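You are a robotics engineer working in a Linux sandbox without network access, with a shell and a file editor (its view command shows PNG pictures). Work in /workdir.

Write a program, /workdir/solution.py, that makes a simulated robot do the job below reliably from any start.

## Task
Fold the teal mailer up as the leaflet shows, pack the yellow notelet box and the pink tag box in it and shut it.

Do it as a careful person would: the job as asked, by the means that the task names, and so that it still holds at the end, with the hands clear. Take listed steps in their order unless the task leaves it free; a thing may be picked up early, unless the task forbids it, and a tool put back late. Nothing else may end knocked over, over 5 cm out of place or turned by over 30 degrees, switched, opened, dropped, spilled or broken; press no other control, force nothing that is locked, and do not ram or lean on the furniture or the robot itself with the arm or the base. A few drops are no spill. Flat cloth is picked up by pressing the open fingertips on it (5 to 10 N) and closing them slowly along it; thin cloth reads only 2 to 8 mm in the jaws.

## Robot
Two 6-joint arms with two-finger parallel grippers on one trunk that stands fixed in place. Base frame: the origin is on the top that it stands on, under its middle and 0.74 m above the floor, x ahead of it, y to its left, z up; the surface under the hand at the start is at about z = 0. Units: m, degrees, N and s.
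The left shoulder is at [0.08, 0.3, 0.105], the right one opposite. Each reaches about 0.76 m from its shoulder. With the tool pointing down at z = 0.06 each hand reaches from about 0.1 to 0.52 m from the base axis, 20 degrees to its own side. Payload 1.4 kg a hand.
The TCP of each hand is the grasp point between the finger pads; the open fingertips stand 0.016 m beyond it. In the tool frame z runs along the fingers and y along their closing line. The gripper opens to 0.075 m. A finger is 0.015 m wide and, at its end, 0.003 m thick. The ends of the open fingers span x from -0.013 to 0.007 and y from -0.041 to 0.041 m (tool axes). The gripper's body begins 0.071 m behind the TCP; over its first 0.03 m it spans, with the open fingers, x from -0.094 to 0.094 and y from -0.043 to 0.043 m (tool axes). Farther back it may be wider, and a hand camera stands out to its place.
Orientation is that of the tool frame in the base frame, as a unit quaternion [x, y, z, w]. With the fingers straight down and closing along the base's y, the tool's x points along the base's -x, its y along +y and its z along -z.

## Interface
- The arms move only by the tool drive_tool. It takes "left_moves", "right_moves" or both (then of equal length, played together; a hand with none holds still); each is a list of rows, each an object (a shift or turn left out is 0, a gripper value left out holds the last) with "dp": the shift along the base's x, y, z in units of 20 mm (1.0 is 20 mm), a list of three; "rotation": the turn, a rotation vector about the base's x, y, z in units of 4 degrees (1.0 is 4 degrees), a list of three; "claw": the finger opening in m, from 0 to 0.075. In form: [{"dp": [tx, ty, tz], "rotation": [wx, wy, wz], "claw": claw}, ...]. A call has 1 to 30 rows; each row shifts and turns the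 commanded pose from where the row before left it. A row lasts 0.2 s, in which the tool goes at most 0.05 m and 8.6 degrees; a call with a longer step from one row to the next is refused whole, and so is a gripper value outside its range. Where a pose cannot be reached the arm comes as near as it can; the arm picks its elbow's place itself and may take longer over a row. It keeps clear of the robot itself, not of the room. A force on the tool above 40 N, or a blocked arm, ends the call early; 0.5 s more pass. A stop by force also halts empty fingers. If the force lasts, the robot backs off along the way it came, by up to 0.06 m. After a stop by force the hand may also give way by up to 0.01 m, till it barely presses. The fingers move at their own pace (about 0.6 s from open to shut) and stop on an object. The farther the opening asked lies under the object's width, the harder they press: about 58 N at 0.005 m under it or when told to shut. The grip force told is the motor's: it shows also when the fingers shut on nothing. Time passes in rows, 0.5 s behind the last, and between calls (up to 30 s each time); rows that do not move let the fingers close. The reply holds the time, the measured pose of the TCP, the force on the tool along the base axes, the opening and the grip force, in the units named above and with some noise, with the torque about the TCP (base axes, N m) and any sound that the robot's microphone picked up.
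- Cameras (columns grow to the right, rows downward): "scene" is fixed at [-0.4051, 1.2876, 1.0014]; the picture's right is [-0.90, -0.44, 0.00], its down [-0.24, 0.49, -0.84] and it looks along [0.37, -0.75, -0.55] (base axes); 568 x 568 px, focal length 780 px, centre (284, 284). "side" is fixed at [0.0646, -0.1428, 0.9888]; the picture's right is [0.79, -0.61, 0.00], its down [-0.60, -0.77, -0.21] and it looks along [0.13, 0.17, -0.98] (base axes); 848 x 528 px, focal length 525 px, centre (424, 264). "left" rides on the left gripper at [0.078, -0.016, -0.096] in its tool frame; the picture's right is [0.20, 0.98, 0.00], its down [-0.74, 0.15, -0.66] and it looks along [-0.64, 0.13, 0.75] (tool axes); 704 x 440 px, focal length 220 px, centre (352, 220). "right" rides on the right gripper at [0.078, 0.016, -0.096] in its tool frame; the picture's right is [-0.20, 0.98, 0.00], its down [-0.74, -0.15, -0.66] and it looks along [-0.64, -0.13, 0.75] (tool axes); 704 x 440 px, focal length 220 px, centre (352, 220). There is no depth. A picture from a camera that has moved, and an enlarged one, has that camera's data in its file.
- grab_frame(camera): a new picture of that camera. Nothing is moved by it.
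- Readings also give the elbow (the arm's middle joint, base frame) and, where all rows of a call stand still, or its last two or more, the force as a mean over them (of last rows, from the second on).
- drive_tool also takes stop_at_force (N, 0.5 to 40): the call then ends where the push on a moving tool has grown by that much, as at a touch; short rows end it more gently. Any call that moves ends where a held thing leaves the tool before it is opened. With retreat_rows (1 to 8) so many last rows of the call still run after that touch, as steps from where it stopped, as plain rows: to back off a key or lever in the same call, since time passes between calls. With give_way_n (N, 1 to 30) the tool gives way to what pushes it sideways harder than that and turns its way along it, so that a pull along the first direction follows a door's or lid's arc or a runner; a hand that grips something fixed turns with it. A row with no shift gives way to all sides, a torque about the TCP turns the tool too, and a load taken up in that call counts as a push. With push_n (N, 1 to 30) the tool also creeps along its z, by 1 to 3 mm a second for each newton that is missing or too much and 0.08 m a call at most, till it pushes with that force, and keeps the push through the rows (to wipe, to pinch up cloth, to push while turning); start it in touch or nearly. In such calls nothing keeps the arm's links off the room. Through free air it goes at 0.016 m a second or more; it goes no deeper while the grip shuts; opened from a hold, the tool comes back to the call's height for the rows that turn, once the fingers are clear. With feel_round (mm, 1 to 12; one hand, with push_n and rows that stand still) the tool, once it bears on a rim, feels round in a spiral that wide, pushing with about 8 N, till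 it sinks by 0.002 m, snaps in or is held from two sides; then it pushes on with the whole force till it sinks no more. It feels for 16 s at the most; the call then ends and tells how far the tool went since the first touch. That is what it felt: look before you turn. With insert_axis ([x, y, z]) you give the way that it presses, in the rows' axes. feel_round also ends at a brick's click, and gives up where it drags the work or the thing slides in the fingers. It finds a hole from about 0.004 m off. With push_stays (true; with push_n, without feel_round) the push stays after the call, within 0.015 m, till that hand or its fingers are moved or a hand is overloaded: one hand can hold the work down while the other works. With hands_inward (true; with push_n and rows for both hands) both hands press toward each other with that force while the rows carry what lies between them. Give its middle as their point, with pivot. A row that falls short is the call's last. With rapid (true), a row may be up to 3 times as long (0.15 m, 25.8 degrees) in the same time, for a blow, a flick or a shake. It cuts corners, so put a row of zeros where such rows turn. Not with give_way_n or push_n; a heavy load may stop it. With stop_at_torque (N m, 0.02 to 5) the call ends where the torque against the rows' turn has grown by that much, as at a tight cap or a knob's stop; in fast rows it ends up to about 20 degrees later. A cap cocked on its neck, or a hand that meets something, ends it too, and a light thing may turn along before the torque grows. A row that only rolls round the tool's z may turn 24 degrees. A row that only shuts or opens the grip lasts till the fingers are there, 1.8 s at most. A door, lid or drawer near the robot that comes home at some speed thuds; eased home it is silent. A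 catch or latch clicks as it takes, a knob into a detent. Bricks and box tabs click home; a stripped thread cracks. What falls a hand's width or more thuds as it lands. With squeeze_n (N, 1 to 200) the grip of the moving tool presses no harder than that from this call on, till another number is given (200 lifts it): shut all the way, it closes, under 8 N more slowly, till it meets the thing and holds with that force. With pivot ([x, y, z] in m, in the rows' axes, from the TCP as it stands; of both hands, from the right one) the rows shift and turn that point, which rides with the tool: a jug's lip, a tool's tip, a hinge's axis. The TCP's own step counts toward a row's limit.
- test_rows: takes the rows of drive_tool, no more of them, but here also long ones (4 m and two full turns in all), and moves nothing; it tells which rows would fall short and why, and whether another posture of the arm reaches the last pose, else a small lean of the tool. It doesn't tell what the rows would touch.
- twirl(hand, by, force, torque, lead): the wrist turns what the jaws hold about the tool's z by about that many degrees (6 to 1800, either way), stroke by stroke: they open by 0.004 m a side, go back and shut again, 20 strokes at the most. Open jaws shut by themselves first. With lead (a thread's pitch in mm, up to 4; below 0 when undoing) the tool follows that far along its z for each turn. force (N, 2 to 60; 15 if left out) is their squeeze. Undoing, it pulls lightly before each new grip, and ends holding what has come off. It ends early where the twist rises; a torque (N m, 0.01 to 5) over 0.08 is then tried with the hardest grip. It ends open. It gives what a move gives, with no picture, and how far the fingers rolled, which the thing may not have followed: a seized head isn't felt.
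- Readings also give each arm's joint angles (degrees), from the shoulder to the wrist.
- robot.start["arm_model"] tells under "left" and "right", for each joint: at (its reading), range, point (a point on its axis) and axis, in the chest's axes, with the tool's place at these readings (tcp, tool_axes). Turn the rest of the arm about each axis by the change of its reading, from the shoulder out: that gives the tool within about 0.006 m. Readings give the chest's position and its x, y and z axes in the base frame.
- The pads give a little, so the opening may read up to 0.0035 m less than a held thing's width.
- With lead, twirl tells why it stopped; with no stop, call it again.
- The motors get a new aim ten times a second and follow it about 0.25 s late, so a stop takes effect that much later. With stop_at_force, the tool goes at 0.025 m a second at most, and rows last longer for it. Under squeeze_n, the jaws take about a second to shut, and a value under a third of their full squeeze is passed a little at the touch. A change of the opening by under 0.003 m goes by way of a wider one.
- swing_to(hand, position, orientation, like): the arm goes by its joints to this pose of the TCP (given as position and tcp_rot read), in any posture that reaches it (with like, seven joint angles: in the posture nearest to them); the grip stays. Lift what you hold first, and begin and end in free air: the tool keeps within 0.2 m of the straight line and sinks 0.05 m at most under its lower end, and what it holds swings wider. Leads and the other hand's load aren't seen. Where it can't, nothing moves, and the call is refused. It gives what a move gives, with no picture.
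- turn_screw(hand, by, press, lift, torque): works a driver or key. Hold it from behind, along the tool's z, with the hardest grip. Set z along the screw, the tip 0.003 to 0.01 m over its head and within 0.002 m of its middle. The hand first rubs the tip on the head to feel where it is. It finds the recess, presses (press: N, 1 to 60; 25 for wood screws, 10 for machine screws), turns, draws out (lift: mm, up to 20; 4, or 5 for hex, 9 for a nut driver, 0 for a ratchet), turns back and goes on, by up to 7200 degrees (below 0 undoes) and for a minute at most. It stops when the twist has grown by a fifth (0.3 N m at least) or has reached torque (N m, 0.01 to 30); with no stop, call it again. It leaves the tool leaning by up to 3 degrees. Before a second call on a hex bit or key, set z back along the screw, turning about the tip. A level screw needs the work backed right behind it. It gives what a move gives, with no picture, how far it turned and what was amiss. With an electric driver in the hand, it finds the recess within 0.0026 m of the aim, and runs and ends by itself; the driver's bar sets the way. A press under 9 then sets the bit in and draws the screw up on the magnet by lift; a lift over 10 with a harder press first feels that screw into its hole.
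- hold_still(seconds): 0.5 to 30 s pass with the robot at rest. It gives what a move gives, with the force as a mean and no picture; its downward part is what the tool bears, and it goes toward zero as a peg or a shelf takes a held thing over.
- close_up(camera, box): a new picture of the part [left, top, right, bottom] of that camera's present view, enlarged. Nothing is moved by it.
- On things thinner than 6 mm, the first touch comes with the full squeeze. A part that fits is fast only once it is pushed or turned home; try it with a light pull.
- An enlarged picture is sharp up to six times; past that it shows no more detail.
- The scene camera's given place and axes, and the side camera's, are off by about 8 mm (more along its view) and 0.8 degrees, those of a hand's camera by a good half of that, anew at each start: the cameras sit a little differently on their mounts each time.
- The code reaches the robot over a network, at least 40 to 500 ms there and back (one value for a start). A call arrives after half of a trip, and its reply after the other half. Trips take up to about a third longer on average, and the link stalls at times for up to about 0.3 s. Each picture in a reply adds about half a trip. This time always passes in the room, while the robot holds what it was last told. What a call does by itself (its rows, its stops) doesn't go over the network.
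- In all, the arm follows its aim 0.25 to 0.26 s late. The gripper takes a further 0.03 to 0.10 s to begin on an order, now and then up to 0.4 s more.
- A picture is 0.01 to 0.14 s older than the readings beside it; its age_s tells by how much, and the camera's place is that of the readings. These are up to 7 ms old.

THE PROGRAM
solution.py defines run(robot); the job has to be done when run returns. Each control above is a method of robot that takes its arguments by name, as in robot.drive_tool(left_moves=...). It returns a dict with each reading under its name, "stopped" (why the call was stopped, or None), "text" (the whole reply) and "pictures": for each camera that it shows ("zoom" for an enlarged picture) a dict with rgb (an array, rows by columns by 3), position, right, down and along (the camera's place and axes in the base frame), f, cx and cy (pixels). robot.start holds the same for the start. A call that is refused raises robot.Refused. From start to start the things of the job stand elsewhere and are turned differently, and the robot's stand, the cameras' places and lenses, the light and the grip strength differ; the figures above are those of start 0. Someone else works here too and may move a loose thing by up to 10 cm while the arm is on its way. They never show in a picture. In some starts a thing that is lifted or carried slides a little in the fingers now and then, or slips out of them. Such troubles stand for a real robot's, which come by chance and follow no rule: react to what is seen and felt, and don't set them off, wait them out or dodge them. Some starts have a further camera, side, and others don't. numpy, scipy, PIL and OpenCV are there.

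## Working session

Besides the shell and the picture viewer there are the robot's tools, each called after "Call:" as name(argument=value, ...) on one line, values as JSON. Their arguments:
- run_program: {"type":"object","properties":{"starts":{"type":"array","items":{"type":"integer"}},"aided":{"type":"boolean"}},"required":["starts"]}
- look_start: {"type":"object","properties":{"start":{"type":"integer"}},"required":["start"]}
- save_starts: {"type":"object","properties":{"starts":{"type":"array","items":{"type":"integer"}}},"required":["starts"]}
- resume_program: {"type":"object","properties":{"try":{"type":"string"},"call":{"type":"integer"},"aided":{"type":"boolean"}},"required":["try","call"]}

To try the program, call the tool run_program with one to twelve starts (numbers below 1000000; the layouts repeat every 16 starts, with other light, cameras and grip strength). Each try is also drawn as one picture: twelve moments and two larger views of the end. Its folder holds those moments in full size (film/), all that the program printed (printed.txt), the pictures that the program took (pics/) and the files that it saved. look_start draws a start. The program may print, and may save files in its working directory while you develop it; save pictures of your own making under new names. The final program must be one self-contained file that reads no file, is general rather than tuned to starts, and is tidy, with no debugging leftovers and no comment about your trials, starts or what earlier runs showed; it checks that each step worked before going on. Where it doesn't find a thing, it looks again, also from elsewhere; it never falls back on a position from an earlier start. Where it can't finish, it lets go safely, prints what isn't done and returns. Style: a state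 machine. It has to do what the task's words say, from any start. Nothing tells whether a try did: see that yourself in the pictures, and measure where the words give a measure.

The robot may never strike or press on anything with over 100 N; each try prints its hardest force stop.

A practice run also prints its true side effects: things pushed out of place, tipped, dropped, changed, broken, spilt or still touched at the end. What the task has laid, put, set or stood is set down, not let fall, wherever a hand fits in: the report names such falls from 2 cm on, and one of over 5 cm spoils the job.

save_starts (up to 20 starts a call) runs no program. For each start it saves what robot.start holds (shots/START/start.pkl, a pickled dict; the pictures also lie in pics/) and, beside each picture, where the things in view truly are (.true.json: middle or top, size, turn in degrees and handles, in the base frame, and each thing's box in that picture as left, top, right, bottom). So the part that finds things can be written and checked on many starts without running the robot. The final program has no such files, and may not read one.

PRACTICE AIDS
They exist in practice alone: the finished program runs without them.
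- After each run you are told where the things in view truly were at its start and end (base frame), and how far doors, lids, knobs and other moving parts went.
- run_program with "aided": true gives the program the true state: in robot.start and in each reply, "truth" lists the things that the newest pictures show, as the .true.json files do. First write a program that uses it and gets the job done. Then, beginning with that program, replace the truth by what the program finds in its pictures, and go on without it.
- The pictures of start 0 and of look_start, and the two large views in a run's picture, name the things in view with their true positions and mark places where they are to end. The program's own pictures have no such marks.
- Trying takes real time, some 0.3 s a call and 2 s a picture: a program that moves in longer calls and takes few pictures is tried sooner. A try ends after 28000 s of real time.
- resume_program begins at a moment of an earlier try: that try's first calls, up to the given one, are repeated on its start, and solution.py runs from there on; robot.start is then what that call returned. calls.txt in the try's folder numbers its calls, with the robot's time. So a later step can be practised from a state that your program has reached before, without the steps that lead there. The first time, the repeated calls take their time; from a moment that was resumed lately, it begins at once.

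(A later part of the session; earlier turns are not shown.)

```bash
cd /workdir && cat src/h_sides.py src/i_pack.py src/j_lid.py
```

```text
# ---------------------------------------------------------------- side walls

def rocked(side, angle):
    """The motion that lifts this side of the mailer about the other side's lower edge."""
    pivot = -side * SIDE_FOLD * MM * EX
    R = turn(EY, -side * angle)
    return pose(pivot - R @ pivot, R)


def wall_grip(side, inward=0.0, z=17):
    """The jaws astride a side wall, leaning so that the palm is just over it."""
    return at((side * (85 - inward), 28, z), tool(side, 0, 51, 90))


class Sides(Walls):
    """Rolls the side strips over the ears."""

    def hold_back_wall(self, side):
        """By its ear on this side, stands the back wall up and bears on the floor. Returns the grip."""
        hand, wall = HAND_AT[side], self.folds["back wall"]
        self.pinch(hand, self.ear_grip(side, 135, wall))
        angles = np.r_[np.arange(wall, 86, 3), 86, 86, 86]
        grips = [self.ear_grip(side, 135, a, np.interp(a, (wall, 86), (90, 87))) for a in angles]
        self.trace(hand, grips, push=np.outer(np.interp(angles, (wall, 86), (3, 6)), -EZ))
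        self.folds["back wall"] = 88
        return grips[-1]

    def hold_side_wall(self, side):
        """Pinches a finished side wall. Returns the grip."""
        grip = wall_grip(side, z=15)
        self.pinch(HAND_AT[side], grip, 0.034, 3, [(0, -35, 70), (0, -20, 35)])
        return grip

    def roll_path(self, side, count=4):
        """Poses, openings and forces with which one finger rolls the strip over and the other comes to back it."""
        outer, top, inner = strip_names(side)
        sprung = np.array([self.folds[name] for name in (outer, top, inner)]) * (self.folds[outer] > LIFTED)
        poses, claws, forces = [], [], []
        # the angles of the outer wall, its top and the inner wall, the way out along it, tilt, opening and force
        for angle, rim, liner, reach, tilt, claw, force in between(
                [(5, 0, 0, 195, 42, 0, 0), (18, 3, 3, 195, 42, 0, 1), (40, 7, 6, 190, 38, 0, 1), (65, 7, 6, 186, 28, 10, 1),
                 (88, 10, 8, 182, 28, 45, 2), (92, 30, 10, 180, 28, 55, 3), (92, 75, 10, 184, 28, 58, 2),
                 (92, 95, 20, 189, 24, 58, 3), (92, 95, 40, 194, 14, 48, 2), (91, 93, 56, 200, 3, 39, 1)], count):
            angle, rim, liner = np.maximum((angle, rim, liner), sprung)
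            T = panel_poses({outer: angle, top: rim, inner: liner})[inner]
            lean = np.interp(angle, (15, 85), (-8, 50))
            point = carry(T, np.array([side * reach, np.interp(angle, (15, 85), (5, 26)), 0]) * MM) / MM
            poses.append(at(point, tool(side, tilt, lean, 90), -side * EX, claw * MM))
            claws.append(claw * MM)
            forces.append(force * T[:3, 2])
        return poses, claws, forces

    def get_under(self, side, grip):
        """The other hand rocks the mailer by its grip, so that a finger gets under the flat strip."""
        hand, holder, under = HAND_AT[side], HAND_AT[-side], tool(side, 42, -8, 90)
        self.travel(hand, at((side * 228, 5, 14), under), 0.0)
        self.trace(holder, [rocked(side, a) @ grip for a in (2, 4, 6, 8, 10, 10)], push=-2 * EZ)
        self.note("rocked", holder)
        self.slide(hand, at((side * 195, 5, 10), under), speed=0.01)
        self.trace(holder, [rocked(side, a) @ grip for a in (8, 6, 4, 2, 0, 0)], push=np.outer((2, 3, 4, 5, 7, 7), -EZ))
        self.note("under", hand)

    def roll_strip(self, side, grip, release):
        """Rolls the strip over while the other hand holds the mailer, and presses it until its tabs click."""
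        hand, clicks = HAND_AT[side], self.body.clicks
        poses, claws, forces = self.roll_path(side)
        if self.folds[strip_names(side)[0]] > LIFTED:
            self.travel(hand, shifted(poses[0], (side * 0.025, 0, 0.01)), 0.0)
            self.slide(hand, poses[0], speed=0.008)
        else:
            self.get_under(side, grip)
        self.folds.update(rolled_folds(side))
        self.trace(hand, poses[:28], claws[:28], forces[:28])
        self.note("curled", hand)
        release()
        self.note("released", hand)
        openings = np.array([36, 34, 28, 22, 16, 10, 4, 0])
        self.trace(hand, poses[28:] + [wall_grip(side, max(0, w - 10) / 2) for w in openings],
                     np.r_[claws[28:], openings * MM], np.r_[forces[28:], np.zeros((len(openings), 3))], still=3)
        self.note(f"shut {self.body.arms[hand].width}", hand)
        if not self.holds(hand, 3):
            raise Trouble(f"the {SIDE_NAME[side]} strip did not roll over the ears")
        snug = self.body.arms[hand].width + 0.0007
        for force in (25, 28, 30):
            if self.body.clicks > clicks:
                break
            self.trace(hand, [wall_grip(side)] * 5, [0.013] * 2 + [snug] * 3)
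            self.trace(hand, [wall_grip(side, z=z) for z in (15, 13, 11, 9, 9, 9, 9, 9)], still=2, point=PALM_EDGE,
                       push=np.outer((0.1, 0.2, 0.3, 0.4, 0.6, 0.8, 1, 1), -force * EZ))
            self.note(f"pressed {self.body.arms[hand].width}", hand)
        self.trace(hand, [wall_grip(side, z=13)] * 3)

    def leave_wall(self, side):
        self.leave(HAND_AT[side], (0, -20, 35), (0, -15, 35), claw=0.034)


# ---------------------------------------------------------------- the two boxes

def stack_height(name):
    """How high a box lies in the mailer, on those that go in before it."""
    return CARD * MM + sum(size[2] for size in list(BOXES.values())[:list(BOXES).index(name)])


class Packing(Sides):
    """Picks the boxes up across their width and sets them down."""

    def move_plan(self, name, goals, tried, rather=None):
        """The roomiest hand, grasp and goal for taking a box from where it lies to one of the goals."""
        lies, half_turn = self.room.plates[name][0], pose(R=turn(EZ, 180))
        plates = [plate for other, plate in self.room.plates.items() if other not in BOXES]
        resting = {hand: self.room.stances(hand, [rest_pose(arm)], 0) for hand, arm in self.body.arms.items()}

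        def room(hand, T, opening):
            """The lid gives way, so the hand may brush it."""
            stances = self.room.stances(hand, [T, shifted(T, 0.075 * EZ)], opening)
            return min(ROOMY, self.room.gap(stances, plates, resting[partner(hand)]),
                       self.room.gap(stances, self.card(names=TALL)) + 0.02)

        plans = []
        for along in np.array([0, 0.25, -0.25]) * BOXES[name][0] / MM:
            for hand, tilt in [(hand, tilt) for hand in HANDS for tilt in (10, 0, 18, 25, 33, -12)]:
                G = at((along, 0, 4), tool(1, tilt))
                start, first = best_of([lies, lies @ half_turn], lambda T: room(hand, T @ G, WIDE))
                if first > 0 and goals:
                    goal, second = best_of([T for goal in goals for T in (goal, goal @ half_turn)],
                                           lambda T: room(hand, T @ G, BOXES[name][1] + 0.008))
                    worth = (min(first, second) + 0.3 * (first + second) + 0.005 * (hand == rather) - 0.003 * (along != 0) -
                             0.008 * sum(hand == other and np.allclose(G, grasp) for other, grasp in tried))
                    plans += [(worth, min(first, second), hand, G, start, goal)] * int(second > 0)
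            if any(plan[1] > 0.012 for plan in plans):
                break
        if not plans:
            raise Trouble(f"the {name} is out of reach")
        return max(plans, key=lambda plan: plan[0])[1:]

    def sight_box(self, name, goals, tried):
        """Brings a hand over a box and sees that it still lies there. Returns the plan for moving it."""
        for attempt in range(4):
            _, hand, G, start, _ = self.move_plan(name, goals, tried)
            self.rest(partner(hand))
            self.travel(hand, inverse(self.place) @ shifted(start @ G, 0.075 * EZ), WIDE, still=1)
            lies = box_place([self.view(hand)], name.split()[0], BOXES[name])
            if lies is None:
                self.find_boxes([name], self.views_from(hand, close_poses(self.body.arms[hand], start[:3, 3])[::3]))
            else:
                self.room.plates[name] = box_plate(name, lies)
            plan = self.move_plan(name, goals, tried, hand)
            off = gap(start, plan[3]) / np.repeat((0.025, 0.5), 3)
            self.note(f"box seen {lies is not None} off {np.round(gap(start, plan[3])[[0, 1, 5]] * [1000, 1000, 57])}")
            if plan[1] == hand and np.abs(off).max() < 1 and (lies is not None or attempt):
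                return plan
        raise Trouble(f"the {name} does not stay in sight")

    def carry_box(self, name, hand, G, start, goal):
        arm, width = self.body.arms[hand], BOXES[name][1]
        taken, put = inverse(self.place) @ start @ G, inverse(self.place) @ goal @ G
        self.travel(hand, shifted(taken, 0.045 * EZ), WIDE)
        self.slide(hand, taken, speed=0.01, still=1, leeway=0.008)
        self.trace(hand, [taken] * 5, np.linspace(WIDE, width - 0.008, 5), still=2, leeway=0.01)
        self.note(f"grasp {arm.width}", hand)
        if abs(arm.width + 0.002 - width) > 0.005:
            raise Trouble(f"the {hand} hand missed the {name}")
        del self.room.plates[name]
        arm.needs = width - 0.0065
        self.slide(hand, shifted(taken, 0.03 * EZ))
        _, corners, height = box_plate(name, goal)
        arm.load = np.c_[carry(inverse(G), np.c_[0.85 * corners, [height / 2] * 4]), [0.6 * height] * 4]
        self.travel(hand, shifted(put, (0.09 - goal[2, 3] if goal[2, 3] else 0.03) * EZ))
        self.note(f"over {arm.width}", hand)
        self.slide(hand, shifted(put, 0.012 * EZ), speed=0.012)
        self.trace(hand, [shifted(put, z * MM * EZ) for z in (9, 6, 3, 1, -1, -2)], still=1)
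        self.note("down", hand)
        self.room.plates[name] = box_plate(name, goal)

    def move_box(self, name, goals):
        """Takes a box to one of the goals. If it is missed or slips out, it is sought and taken again."""
        tried = []
        for _ in range(4):
            if tried or name not in self.room.plates:
                self.find_boxes([name], [])
            room, hand, G, start, goal = self.sight_box(name, goals, tried)
            self.note(f"{hand} room {room * 1000:.0f} tilt {np.degrees(np.arccos(-G[2, 2])):.0f}")
            tried.append((hand, G))
            try:
                self.carry_box(name, hand, G, start, goal)
                return
            except Trouble as trouble:
                print(trouble)
            finally:
                self.body.arms[hand].load = Arm.load
                self.leave(hand, (0, 0, max(10, 70 - self.tip(hand)[2])), claw=BOXES[name][1] + 0.009)
        raise Trouble(f"the {name} could not be moved")

    def pack(self, name):
        self.move_box(name, [self.place @ pose((0, 0.001, stack_height(name)))])
        del self.room.plates[name]

    def lies_inside(self, name, views):
        """Whether the views show the box's colour in the mailer, over a good part of its top."""
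        seen = table_map(views, name.split()[0], stack_height(name) + BOXES[name][2])
        cells = np.stack(np.meshgrid(MAP_X, MAP_Y, [0], indexing="ij"), -1)[seen[..., None] > 0]
        inside = (np.abs(carry(inverse(self.place), cells)[:, :2]) < (0.08, 0.055)).all(1)
        self.note(f"inside {inside.sum() * CELL ** 2 / BOXES[name][:2].prod():.2f}")
        return inside.sum() * CELL ** 2 > 0.4 * BOXES[name][:2].prod()


# ---------------------------------------------------------------- the lid

AJAR = 40


def lid_pose(lean, wall=85):
    """Where the lid has gone from the flat blank when it leans forward by this angle from upright."""
    return panel_poses({"back wall": wall, "lid": lean + 90 - wall})["lid"]


def wing_grip(side, u=54, front=3.0, rear=0.0, s=50, way=25):
    """The jaws astride the lid's side, their tips at these heights (mm) over its outer face."""
    return shifted(grip_on(side * u, LID_FOLD + s, 90 - side * (90 - way), -side), (front + rear - CARD) / 2 * MM * EZ)


def ridge_grip(lean, tuck, r, s):
    """The right hand astride the tuck flap's fold, its fingertips r and s (mm) from it: its pose and opening."""
    lid = lid_pose(lean)
    front = carry(lid @ about("tuck flap", tuck), np.array([15, TUCK_FOLD + r, 0]) * MM)
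    rear = carry(lid, np.array([15, TUCK_FOLD - s, 0]) * MM)
    across = rear - front
    R = tool(1, 40, np.degrees(np.arctan2(across[2], across[1])))
    return at((front + rear) / 2 / MM, R), np.linalg.norm(across) - 0.002


def backstop(v, z=35):
    return at((18, v, z), tool(-1, 52, -8))


class Lid(Packing):
    """Folds the wings and the tuck flap and shuts the lid."""

    def hold_lid(self, side):
        """Pinches the upright lid across its flat wing. Returns the grip on the flat blank."""
        grip = wing_grip(side, 60)
        self.pinch(HAND_AT[side], panel_poses(self.folds)["lid"] @ grip)
        return grip

    def roll_wing(self, side, held):
        """One finger rolls the wing over, the other comes behind the lid, and they pinch the two together."""
        hand = HAND_AT[side]

        def lid():
            return self.here(partner(hand)) @ inverse(held)

        # the way out, the heights of the two fingertips, and the force inward and forward
        stages = np.array([(110, -28, -28, 0, 0), (108, -4, -6, 0, 1), (106, 16, -4, 1, 4), (98, 27, -6, 2, 3),
                           (80, 31, -9, 3, 1), (60, 28, -11, 2, -1), (54, 15, -7, 0, -1), (54, 1.5, 1.5, 0, 0)])
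        for _ in range(3):
            self.travel(hand, lid() @ wing_grip(side, *stages[0, :3]), 0.0)
            for first, last in ((0, 2), (2, 3), (3, 5), (5, 7)):
                steps, T = between(stages[first:last + 1], 4), lid()
                self.trace(hand, [T @ wing_grip(side, *step[:3]) for step in steps], (steps[:, 1] - steps[:, 2]) * MM,
                           np.c_[-side * steps[:, 3], np.zeros(len(steps)), steps[:, 4]] @ T[:3, :3].T)
            self.trace(hand, [lid() @ wing_grip(side)] * 2, [0, 0], still=1)
            self.note(f"width {self.body.arms[hand].width}", hand)
            if self.holds(hand, 2):
                self.folds[wing_name(side)] = 172
                return inverse(lid()) @ self.here(hand)
            self.leave_lid(side)
        raise Trouble(f"the {wing_name(side)} did not fold")

    def leave_lid(self, side):
        hand = HAND_AT[side]
        self.withdraw(hand, -100 * self.here(hand)[:3, 2], claw=0.04)

    def fold_wings(self):
        """Each hand holds the lid while the other folds its wing; then both bring the wings into the mailer."""
        right = self.roll_wing(1, self.hold_lid(-1))
        self.leave_lid(-1)
        self.slide("right", lid_pose(-5) @ right, speed=0.004)
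        grips = {"left": self.roll_wing(-1, right), "right": right}
        self.run({hand: [lid_pose(lean) @ G for lean in range(-5, AJAR + 1, 3)] for hand, G in grips.items()},
                 pushes={hand: -1.5 * EZ for hand in HANDS})
        self.folds["lid"] = AJAR + 5
        self.leave_lid(1)
        self.folds[wing_name(1)] = 100
        return grips["left"]

    def roll_tuck(self, held):
        """One finger rolls the tuck flap over until the jaws are astride its fold."""
        lid, R = lid_pose(AJAR), ridge_grip(AJAR, 115, 38, 42)[0][:3, :3]

        def moved():
            return self.here("left") @ inverse(lid @ held)

        def finger(angle, over=2):
            """Its pose, opening and force at an angle of the flap."""
            flap = lid @ about("tuck flap", angle)
            radius, claw, force = (np.interp(angle, (0, 15, 50, 75, 95, 116), values) for values in (
                (42, 42, 41, 39, 38, 38), (40, 46, 60, 66, 60, 44), (2, 7, 6, 4, 3, 2)))
            point = carry(flap, np.array([15, TUCK_FOLD + radius, -over]) * MM) / MM
            return moved() @ at(point, R, -EY, claw * MM), claw * MM, force * flap[:3, 2]

        self.travel("right", finger(0, 25)[0], 0.04)
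        self.slide("right", finger(0)[0], speed=0.008)
        angle = 0
        for _ in range(7):
            goal = min(angle + 32, 116)
            poses, claws, forces = zip(*[finger(a) for a in np.linspace(angle, goal, 7)[1:]])
            self.trace("right", poses, claws, forces)
            _, along, over = carry(inverse(moved() @ lid), self.tip("right", -EY) * MM) / MM
            angle = np.degrees(np.arctan2(over, along - TUCK_FOLD))
            self.note(f"tuck {angle:.0f} r {np.hypot(over, along - TUCK_FOLD):.0f}", "right")
            if goal == 116:
                break
        if angle < 90:
            raise Trouble("the tuck flap did not fold")
        hinge = carry(lid, LID_FOLD * MM * EY)
        shift = carry(moved(), hinge) - hinge
        self.place = self.place @ flat_pose(shift[0], shift[1], yaw_of(moved()))
        self.folds["tuck flap"] = 108
        self.leave_lid(-1)
        self.folds[wing_name(-1)] = 100

    def shut_lid(self):
        """Against the left hand behind the mailer, the right one steers the flap in and presses the lid home."""
        self.travel("left", backstop(97, 45), 0.0)
        self.slide("left", backstop(81), speed=0.008)
        self.trace("left", [backstop(v) for v in (78, 75, 73, 71, 70, 70)], push=np.outer((0, 1, 2, 2, 3, 3), -EY))
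        self.note("backed", "left")
        poses, claws = zip(*[ridge_grip(*step) for step in between(
            [(AJAR, 115, 38, 42), (52, 115, 38, 44), (62, 113, 36, 46), (68, 108, 30, 46), (75, 102, 23, 46)], 4)])
        self.trace("right", poses, claws, [(0, 2, -4)] * len(poses), still=1)
        self.note("entered", "right")
        self.withdraw("left", (0, 15, 0), (-50, 10, 50))
        # the height of the rear fingertip, the lean, the opening and the force
        steps = between([(76, 14, 46, 3), (72, 2, 58, 4), (66, -8, 58, 5), (60, -11, 58, 7), (59, -11, 58, 9)], 3)
        self.trace("right", [at((15, 0, z), tool(1, 40, lean), EY, claw * MM) for z, lean, claw, _ in steps],
                   steps[:, 2] * MM, np.outer(steps[:, 3], -EZ), still=1)
        self.note("pressed", "right")
        self.wait(15)
        self.withdraw("right", (0, 0, 50))
        self.folds.update({"back wall": 87, "lid": 95, "tuck flap": 85})

    def square_up(self):
        """Presses the front and back walls toward each other until they stay upright."""
        def finger(end, v, z=35):
            return at((5 * end, v * end, z), tool(-end, 55, -8 * end))

        def both(steps):
            return {HAND_AT[-end]: [finger(end, v) for v in steps] for end in ENDS}

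        for end in (1, -1):
            self.travel(HAND_AT[-end], finger(end, 90, 45), 0.0)
        steps = 85, 80, 76, 73, 70, 68, 66, 64, 63, 63
        force = np.interp(steps, (63, 72), (5, 0))
        self.run(both(steps), pushes={HAND_AT[-end]: np.outer(force, -end * EY) for end in ENDS}, still=1)
        self.wait(20)
        self.run(both((66, 72, 80, 90)))
        for hand in HANDS:
            self.leave(hand)
```

```bash
cd /workdir && cat job.py off.py dry.py d11.py d2.py ed.py kc.sh lab.py
```

```text
from lab import *
class Dev(Job):
    TRUTH=True; G=np.eye(4); nrec=0
    def __init__(s,robot,state=None):
        s.T={}; s.last={}
        if state is None: super().__init__(robot)
        else:
            S=pickle.load(open(state if state.startswith('/') else f'/workdir/runs/{state}','rb')); b,S=restore(robot,S)
            s.robot=robot; s.body=b; s.room=Room(b); s.room.plates=S['plates']; s.__dict__.update(S['own'])
        take=s.body.take
        def spy(r):
            odd={k:v for k,v in r.items() if not k.startswith(('left','right','chest')) and k not in ('clock','text','stopped','pictures','truth','stops so far')}
            if odd: print('   ',f"{r['clock']:.0f}s",str(odd)[:150])
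            return take(r)
        s.body.take=spy
        s.grab(robot.start)
    def grab(s,reply):
        if 'truth' not in reply: return
        T=truth(reply); s.T.update(T); s.seen=set(T)
        if 'mailer' in T:
            m=T['mailer']; y0=np.radians(m['yaw']); s.tilt=m['tilt']; y=y0
            P=[(PANELS[k].pivot[:2],T[k]['pivot'][:2]) for k in ('front wall','back wall','left outer wall','right outer wall') if k in T]+[((0,0),m['centre'][:2])]
            if len(P)>2 and m['tilt']<2:
                a,c=np.array(P).transpose(1,0,2); a0=a-a.mean(0); c0=c-c.mean(0)
                y=np.arctan2((a0[:,0]*c0[:,1]-a0[:,1]*c0[:,0]).sum(),(a0*c0).sum()); y=y0+np.clip((y-y0+np.pi)%(2*np.pi)-np.pi,-.009,.009)
            s.Bt=flat_pose(*m['centre'][:2],y)
    def true_folds(s): return {k:v['now'] for k,v in s.T.items() if 'now' in v}
    def calibrate(s,views,place):
        n=super().calibrate(views,place)
        if s.T: s.grab(s.body.reply); s.G=s.place@inverse(s.Bt)
        return n
    def snap(s,half=0.16,p=(0,0,0.04),cam=None):
        cam=cam or ('side' if 'side' in s.samples else 'scene'); c=s.samples[cam][0]; X=carry(inverse(camera_pose(c)),carry(s.place,p)); u,v=project(c,X); h=c['f']*half/X[2]; H,W=c['rgb'].shape[:2]
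        r=s.robot.close_up(camera=cam,box=[max(0,int(u-h*1.2)),max(0,int(v-h)),min(W,int(u+h*1.2)),min(H,int(v+h))]); s.grab(r)
    def mailer_views(s,*a,**k):
        V=super().mailer_views(*a,**k); s.nrec+=1; W=[]
        if s.T: s.snap(.2); s.fresh=set(s.seen)
        for v in V: w=dict(v.__dict__); w.pop('layers'); w['hand']=v.arm.hand; w.pop('arm'); W.append(w)
        cams=[w['hand'] for w in W]
        pickle.dump(dict(views=W,cams=cams,whites=[white_point(s.samples[c]) for c in cams],tag=[getattr(s,'state','')],true=s.G@s.Bt if s.T else None,tf=s.true_folds(),fresh=getattr(s,'fresh',()),place=s.place,folds=dict(s.folds),measured=s.measured,plates=s.room.plates),open(f'look{s.nrec:02d}.pkl','wb'))
        return V
    def view(s,camera):
        robot=s.body.robot
        class R:
            def grab_frame(_,**kw): r=robot.grab_frame(**kw); s.grab(r); return r
        s.body.robot=R()
        try: return super().view(camera)
        finally: s.body.robot=robot
    def look(s,*a,**k):
        V=super().look(*a,**k); tf=s.true_folds()
        if s.T: s.note('LOOK err '+' '.join(f'{short(n)}{s.folds[n]-v:+.0f}' for n,v in tf.items() if abs(s.folds[n]-v)>4 and n in s.fresh),fresh=False)
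        else: s.note('LOOK '+' '.join(f'{short(n)}{v:.0f}' for n,v in s.folds.items() if abs(v)>4)+f' at {s.place[0,3]*1000:.0f},{s.place[1,3]*1000:.0f},{np.degrees(yaw_of(s.place)):.0f}')
        return V
    def sync(s): s.place=s.G@s.Bt; s.folds.update(s.true_folds())
    QUIET=()
    def note(s,t,h=None,fresh=True):
        if t.startswith(s.QUIET): return
        if not s.T: return print(f"{s.body.reply['clock']:.0f}s",t)
        if fresh: s.grab(s.body.reply)
        d=inverse(s.place)@s.G@s.Bt
        f={short(k):round(v) for k,v in s.true_folds().items()}
        f={k:v for k,v in f.items() if abs(s.last.get(k,0)-v)>2}; s.last.update(f)
        print(f"{s.body.reply['clock']:.0f}s",t,'|',' '.join(f'{k}{v}' for k,v in f.items()),f'B {d[0,3]*1000:.0f},{d[1,3]*1000:.0f},{np.degrees(yaw_of(d)):.0f}'+(f' tilt{s.tilt}' if s.tilt else ''),*(('t%.0f,%.0f,%.0f'%tuple(s.tip(h)),) if h else ()))
    def keep(s,name='state.pkl'):
        s.body.fixed=None; s.wait(0.5); keep(s.body,name,plates=s.room.plates,own={k:v for k,v in s.__dict__.items() if k not in ('robot','body','room') and not callable(v)}); print('kept',name,s.body.reply['clock'])
    def go(s,state,until=None):
        "runs states, log to a file"
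        import traceback
        out=sys.stdout; sys.stdout=open('log.txt','a',buffering=1); state=getattr(s,state); seq=[]
        try:
            while state and state.__name__!=until:
                name=state.__name__
                if name!='assess':
                    s.state=name; print('==',name); s.keep(f'{name}{s.tries[name]+1}.pkl'); seq.append(name)
                state=s.attempt(state)
            if not state: s.free_hands()
            print('END',s.missing()); print(' '.join(seq),'| missing',s.missing(),file=out)
        except Exception as e: traceback.print_exc(file=sys.stdout); print(name,'FAILED',repr(e)[:200],file=out)
        finally: sys.stdout=out
def short(k): return ''.join(w[0] for w in k.split())+('t' if k.endswith('top') else 'g' if k.endswith('wing') else '')
"offline planning checks with a fake robot"
from job import *
class Fake:
    def __init__(s,n): s.start=pickle.load(open(f'shots/{n}/start.pkl','rb')); s.start['truth']=[t for c in ('scene','side','left','right') if os.path.exists(f'shots/{n}/pics/000_{c}.true.json') for t in json.load(open(f'shots/{n}/pics/000_{c}.true.json'))['things']]
def make(n):
    j=Dev(Fake(n)); j.sync(); j.note=lambda *a,**k:None
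    for b in BOXES:
        if b in j.T: t=j.T[b]; j.room.plates[b]=box_plate(b,flat_pose(*t['centre'][:2],np.radians(t['yaw'])))
    if 'mailer leaflet' in j.T:
        t=j.T['mailer leaflet']; foot=flat_pose(*t['centre'][:2],np.radians(t['yaw']))@pose((0,-.0965,0))
        j.room.plates.update({"leaflet": (foot @ LEANING, rectangle(0.42, 0.306) + (0, 0.153), 0.001),"prop": (foot @ pose((0, 0.195, 0), turn(EX, 120)), rectangle(0.42, 0.195) + (0, 0.0975), 0.001)})
    for a in j.body.arms.values(): a.q=a.aim=a.reach(rest_pose(a))[0]; a.width=0
    return j
def terms(j,S,plates=(),others=()):
    if S is None: return 'unreach'
    d=dict(slack=min(s.slack for s in S)*1e-3,table=min((s.true[FINGERS:,2]-s.true[FINGERS:,3]).min() for s in S),post=min(post_gap(b) for s in S for b in (s.true,s.told)),
      base=min(base_gap(b[:HAND],s.arm.foot*m) for s in S for b in (s.true,s.told) for m in (1,np.array([1,-1,1]))),upper=min(ball_gap(s.told[:HAND],s.told[UPPER_ARM])-.003 for s in S))
    if len(plates): d['card']=min(plate_gap(np.vstack([s.true for s in S]),*p) for p in plates)
    if others: d['arm']=min(s.gap_to(o) for s in S for o in others)
    return ' '.join(f'{k}{v*1000:.0f}' for k,v in d.items() if v<0.02) or 'ok'
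def climb(f,x0,lo,hi,n=250,w=0.0,seed=0):
    "maximise f (m) with a small pull toward x0"
    rng=np.random.default_rng(seed); x0,lo,hi=(np.array(a,float) for a in (x0,lo,hi)); sc=lambda x:f(x)-w*np.abs((x-x0)/(hi-lo+1e-9)).mean()
    x=x0.copy(); b=sc(x)
    for k in range(n):
        y=np.clip(x+rng.normal(size=len(x))*(hi-lo)*0.25*(1-k/n+.1)*(rng.random(len(x))<0.45),lo,hi).round(); s=sc(y)
        if s>b: x,b=y,s
    return x,round(f(x)*1000)
Wn=lambda *n:[k for k in PANELS if any(w in k for w in n)]
"dry run: kinematics only, prints tight gaps"
from off import *
import inspect
class F: start={'truth':[],'clock':0}
class Dry(Dev):
    LIM=0.010
    def run(s,paths,claws=None,pushes=None,still=0,leeway=0,point=TIP_POINT):
        who='/'.join(f.function for f in inspect.stack()[1:5] if f.function not in ('trace','<module>','slide'))
        for h,path in paths.items():
            arm=s.body.arms[h]; q=arm.q; worst={}
            for k,T in enumerate(path):
                q,miss=arm.reach(s.place@T,q)
                if miss>1e-3: print('   UNREACH',who,h,k); raise Trouble('reach')
                if claws and h in claws: c=np.atleast_1d(claws[h]); arm.claw=arm.width=float(c[min(k,len(c)-1)])
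                f=np.zeros(3)
                if pushes and h in pushes: p=np.atleast_2d(pushes[h]); f=s.place[:3,:3]@p[min(k,len(p)-1)]
                S=Stance(arm,q,arm.width,f); o=s.room.now(partner(h))
                d=dict(slack=S.slack*2e-3,table=(S.true[FINGERS:,2]-S.true[FINGERS:,3]).min(),post=min(post_gap(b) for b in (S.true,S.told)),
                  base=min(base_gap(b[:HAND],arm.foot*m) for b in (S.true,S.told) for m in (1,np.array([1,-1,1]))),upper=ball_gap(S.told[:HAND],S.told[UPPER_ARM])-.003,arm=S.gap_to(o)-.003)
                for n,p in s.room.plates.items(): d[n]=plate_gap(S.true,*p)
                for n,p in zip(PANELS,s.card()): 
                    d['P:'+n]=plate_gap(S.true[FINGERS:],*p)+.004
                    if s.fingers or 'travel' in who: d['f:'+n]=plate_gap(S.true[:FINGERS],*p)+.006
                for n,v in d.items():
                    if v<s.LIM and v<worst.get(n,(9,))[0]: worst[n]=(v,k)
            arm.q=q; arm.aim=q+arm.torques(q,f)/STIFFNESS
            if worst: print('  ',who,h,len(path),' '.join(f'{n}={v*1000:.0f}@{k}' for n,(v,k) in worst.items()))
    fingers=False
    def wait(s,t): pass
    def note(s,*a,**k):
        if "room" in a[0]: print(a[0])
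    def look(s,*a,**k): pass
    def snap(s,*a,**k): pass
    def keep(s,*a,**k): pass
    def rest(s,h):
        arm=s.body.arms[h]
        if np.abs(gap(s.body.where(h),rest_pose(arm))).max()>0.03: s.travel(h,inverse(s.place)@rest_pose(arm))
def dry(state):
    j=Dry(F,state); return j
"kinematic dry run through all states"
from dry import *
j=make(int(sys.argv[1])); j.__class__=Dry; del j.note; j.LIM=0.004; j.holds=lambda *a:True
j.body.swing=lambda *a:None
j.choose_place()
for b in BOXES:
    if j.in_the_way(b,j.room.plates[b][0]): j.room.plates[b]=box_plate(b,j.move_plan(b,j.free_spots(b),[])[4])
j.look=lambda:[]; j.find_again=lambda:None
while j.bring()==j.bring: j.tries['bring']+=1
for st in 'first_ear walls front_wall front_ear front_ear upright side_wall side_wall'.split():
    print(st); getattr(j,st)(); j.measured=dict(j.folds)
print('sprung'); j.folds.update(zip(strip_names(1),(45,45,50))); j.side_wall()
print('shut'); 
try: j.shut()
except Trouble as e: print(e); j.free_hands()
j.finish(); print(j.missing())
for h,a in j.body.arms.items(): print([round(j.room.gap(j.room.stances(h,[perch(a,*p)],0),j.things()+j.card())*1000) for p in PERCHES])
from off import *
import time
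BUILT={'front wall':90,'back wall':88,'lid':5,**{ear_name(s,e):90 for s in SIDES for e in ENDS},**{n:a for s in SIDES for n,a in zip(strip_names(s),(90,81,98))}}
for n in [int(a) for a in sys.argv[1:]]:
  try:
    j=make(n); t=time.time(); j.choose_place(); goal=j.goal
    print(n,'x',round(goal[0,3],2),'table',np.round(j.table[1][0],2),len(j.room.plates),end=' ')
    for b in BOXES:
        if j.in_the_way(b,j.room.plates[b][0]):
            S=j.free_spots(b); print('park',b[0],len(S),end=' '); room,hand,G,st,g=j.move_plan(b,S,[]); print(hand[0],round(room*1000),np.round(g[:2,3],2).tolist(),end=' '); j.room.plates[b]=box_plate(b,g)
    for k in range(6*('S' in os.environ)):
        if remoteness(j.place,goal)<.2: break
        nooks,seats,places=j.shove_plan(goal)
        j.place=places[-1]; print('|',np.round(j.place[:2,3]*1000).astype(int),round(np.degrees(yaw_of(j.place))),end=' ')
    if 'S' in os.environ: p=j.handle_plan(); print('handle',round(p[0]*1000),p[1:3],end=' ')
    j.place=WORK_PLACE; j.folds.update(BUILT)
    for b in BOXES: room,hand,G,st,g=j.move_plan(b,[j.place@pose((0,0,.003))],[]); print('pack',hand[0],round(room*1000),round(np.degrees(np.arccos(-G[2,2]))),end=' ')
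    print(round(time.time()-t))
  except Trouble as e: print(e)
def sub(f,a,b):
    p='/workdir/src/'+f; s=open(p).read(); assert s.count(a)==1,(f,a[:60],s.count(a)); open(p,'w').write(s.replace(a,b))
def cut(f,a,z,b):
    "replace from a up to (not including) z"
    p='/workdir/src/'+f; s=open(p).read(); assert s.count(a)==1,(f,a[:60],s.count(a)); i=s.index(a); k=s.index(z,i+1) if z else len(s); open(p,'w').write(s[:i]+b+s[k:])
#!/bin/bash
# kept states of a run with their call numbers
d=$(ls -d runs/$1*); grep kept $d/printed.txt | while read a n t; do awk -v t=$t -v n=$n '$4=="hold_still" && ($2-t)^2<0.05 {print n,$1}' $d/calls.txt; done | tr '\n' ';'; echo
import sys,pickle,glob,json,os
DEV=True
for f in sorted(glob.glob('/workdir/src/*.py')): exec(compile(open(f).read(),f,'exec'))
np.set_printoptions(suppress=True,linewidth=200,precision=1)
import vis
DOWN=np.diag([-1.,1,-1])
def aim(z,x):
    z=unit(z); x=unit(np.array(x,float)-z*np.dot(x,z)); return np.stack([x,np.cross(z,x),z],1)
def truth(reply): return {t['name'].replace('teal mailer','').strip() or 'mailer':t for t in reply['truth']}
def mailer_truth(reply):
    m=truth(reply)['mailer']; return flat_pose(*m['centre'][:2],np.radians(m['yaw']))
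def angles(reply): return {k:v['now'] for k,v in truth(reply).items() if 'now' in v and abs(v['now'])>0.5}
def zoom(b,cam,P,half):
    c=b.fixed[cam]; X=carry(inverse(camera_pose(c)),P); u,v=project(c,X); h=c['f']*half/X[2]; H,W=c['rgb'].shape[:2]
    return b.robot.close_up(camera=cam,box=[max(0,int(u-h*1.2)),max(0,int(v-h)),min(W,int(u+h*1.2)),min(H,int(v+h))])['pictures']['zoom']
def views(b,h,B):
    arm=b.arms[h]; out=[]
    c=carry(B,(0,0.03,0)); d=unit((c-arm.foot)*[1,1,0]); s=np.cross(EZ,d)
    for fw,sd,z,tilt,lean,roll in [(-.02,0,.13,10,0,0),(0,.04,.07,20,-15,70),(0,-.04,.07,20,15,-70),(.03,0,.05,8,0,20),(0,0,.06,50,0,85),(-.04,0,.06,15,25,0),(0,0,.06,50,0,-85),(0.02,0,.09,15,-25,-20)]:
        R=turn(s,-tilt)@turn(d,lean)@turn(EZ,roll)@aim(-EZ,-d)
        out.append(pose(c+fw*d+sd*s+z*EZ,R))
    return out
def calibrate_truth(b,h,B):
    from scipy.optimize import least_squares
    arm=b.arms[h]; D=[]
    for k,V in enumerate(views(b,h,B)):
        if k==0: b.swing(h,V)
        else:
            why=b.follow({h:b.line(b.where(h),[V],0.03)},{h:0.0},{},1)
            if why: print(why); b.swing(h,b.where(h))
        c=b.picture(h); q,_=arm.solve(camera_pose(c)@inverse(arm.mount),arm.q)
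        M,n,m,sd=vis.fit(c,inverse(arm.true_pose(q)@arm.true_mount())@B)
        if n<40: print('poor',k,n); continue
        D.append((q,arm.heading.copy(),B@inverse(M)@inverse(arm.mount)))
        def res(x):
            arm.error=ERROR_MEAN+x*ERROR_SPREAD
            return np.r_[np.concatenate([gap(arm.true_pose(q,s)@arm.true_mount()@inverse(arm.mount),T)/([0.0007]*3+[0.004]*3) for q,s,T in D]),x]
        o=least_squares(res,(arm.error-ERROR_MEAN)/ERROR_SPREAD); r=res(o.x)
    print(h,'cal rms mm',r[:-27].reshape(-1,6)[:,:3].std()*0.7,'off',np.degrees(arm.error[OFFSET]),arm.error[BASE]*1000,arm.error[MOUNT][:3]*1000)
    return D
def keep(b,name,**extra):
    pickle.dump(dict(arms={h:a.__dict__ for h,a in b.arms.items()},fixed=b.fixed,**extra),open(name,'wb'))
def restore(robot,name):
    S=name if isinstance(name,dict) else pickle.load(open(name,'rb')); b=Body.__new__(Body); b.robot=robot; b.arms={}
    for h in HANDS: b.arms[h]=Arm.__new__(Arm); b.arms[h].__dict__.update(S['arms'][h])
    b.fixed=S['fixed']; b.clicks=0; b.reply=robot.start; return b,S
def fresh(robot):
    b=Body(robot); b.fixed={k:v for k,v in robot.start['pictures'].items() if k not in HANDS}; return b
TIPP=TIP_POINT
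def sd(a): return np.sin(np.radians(a))
def cd(a): return np.cos(np.radians(a))
```

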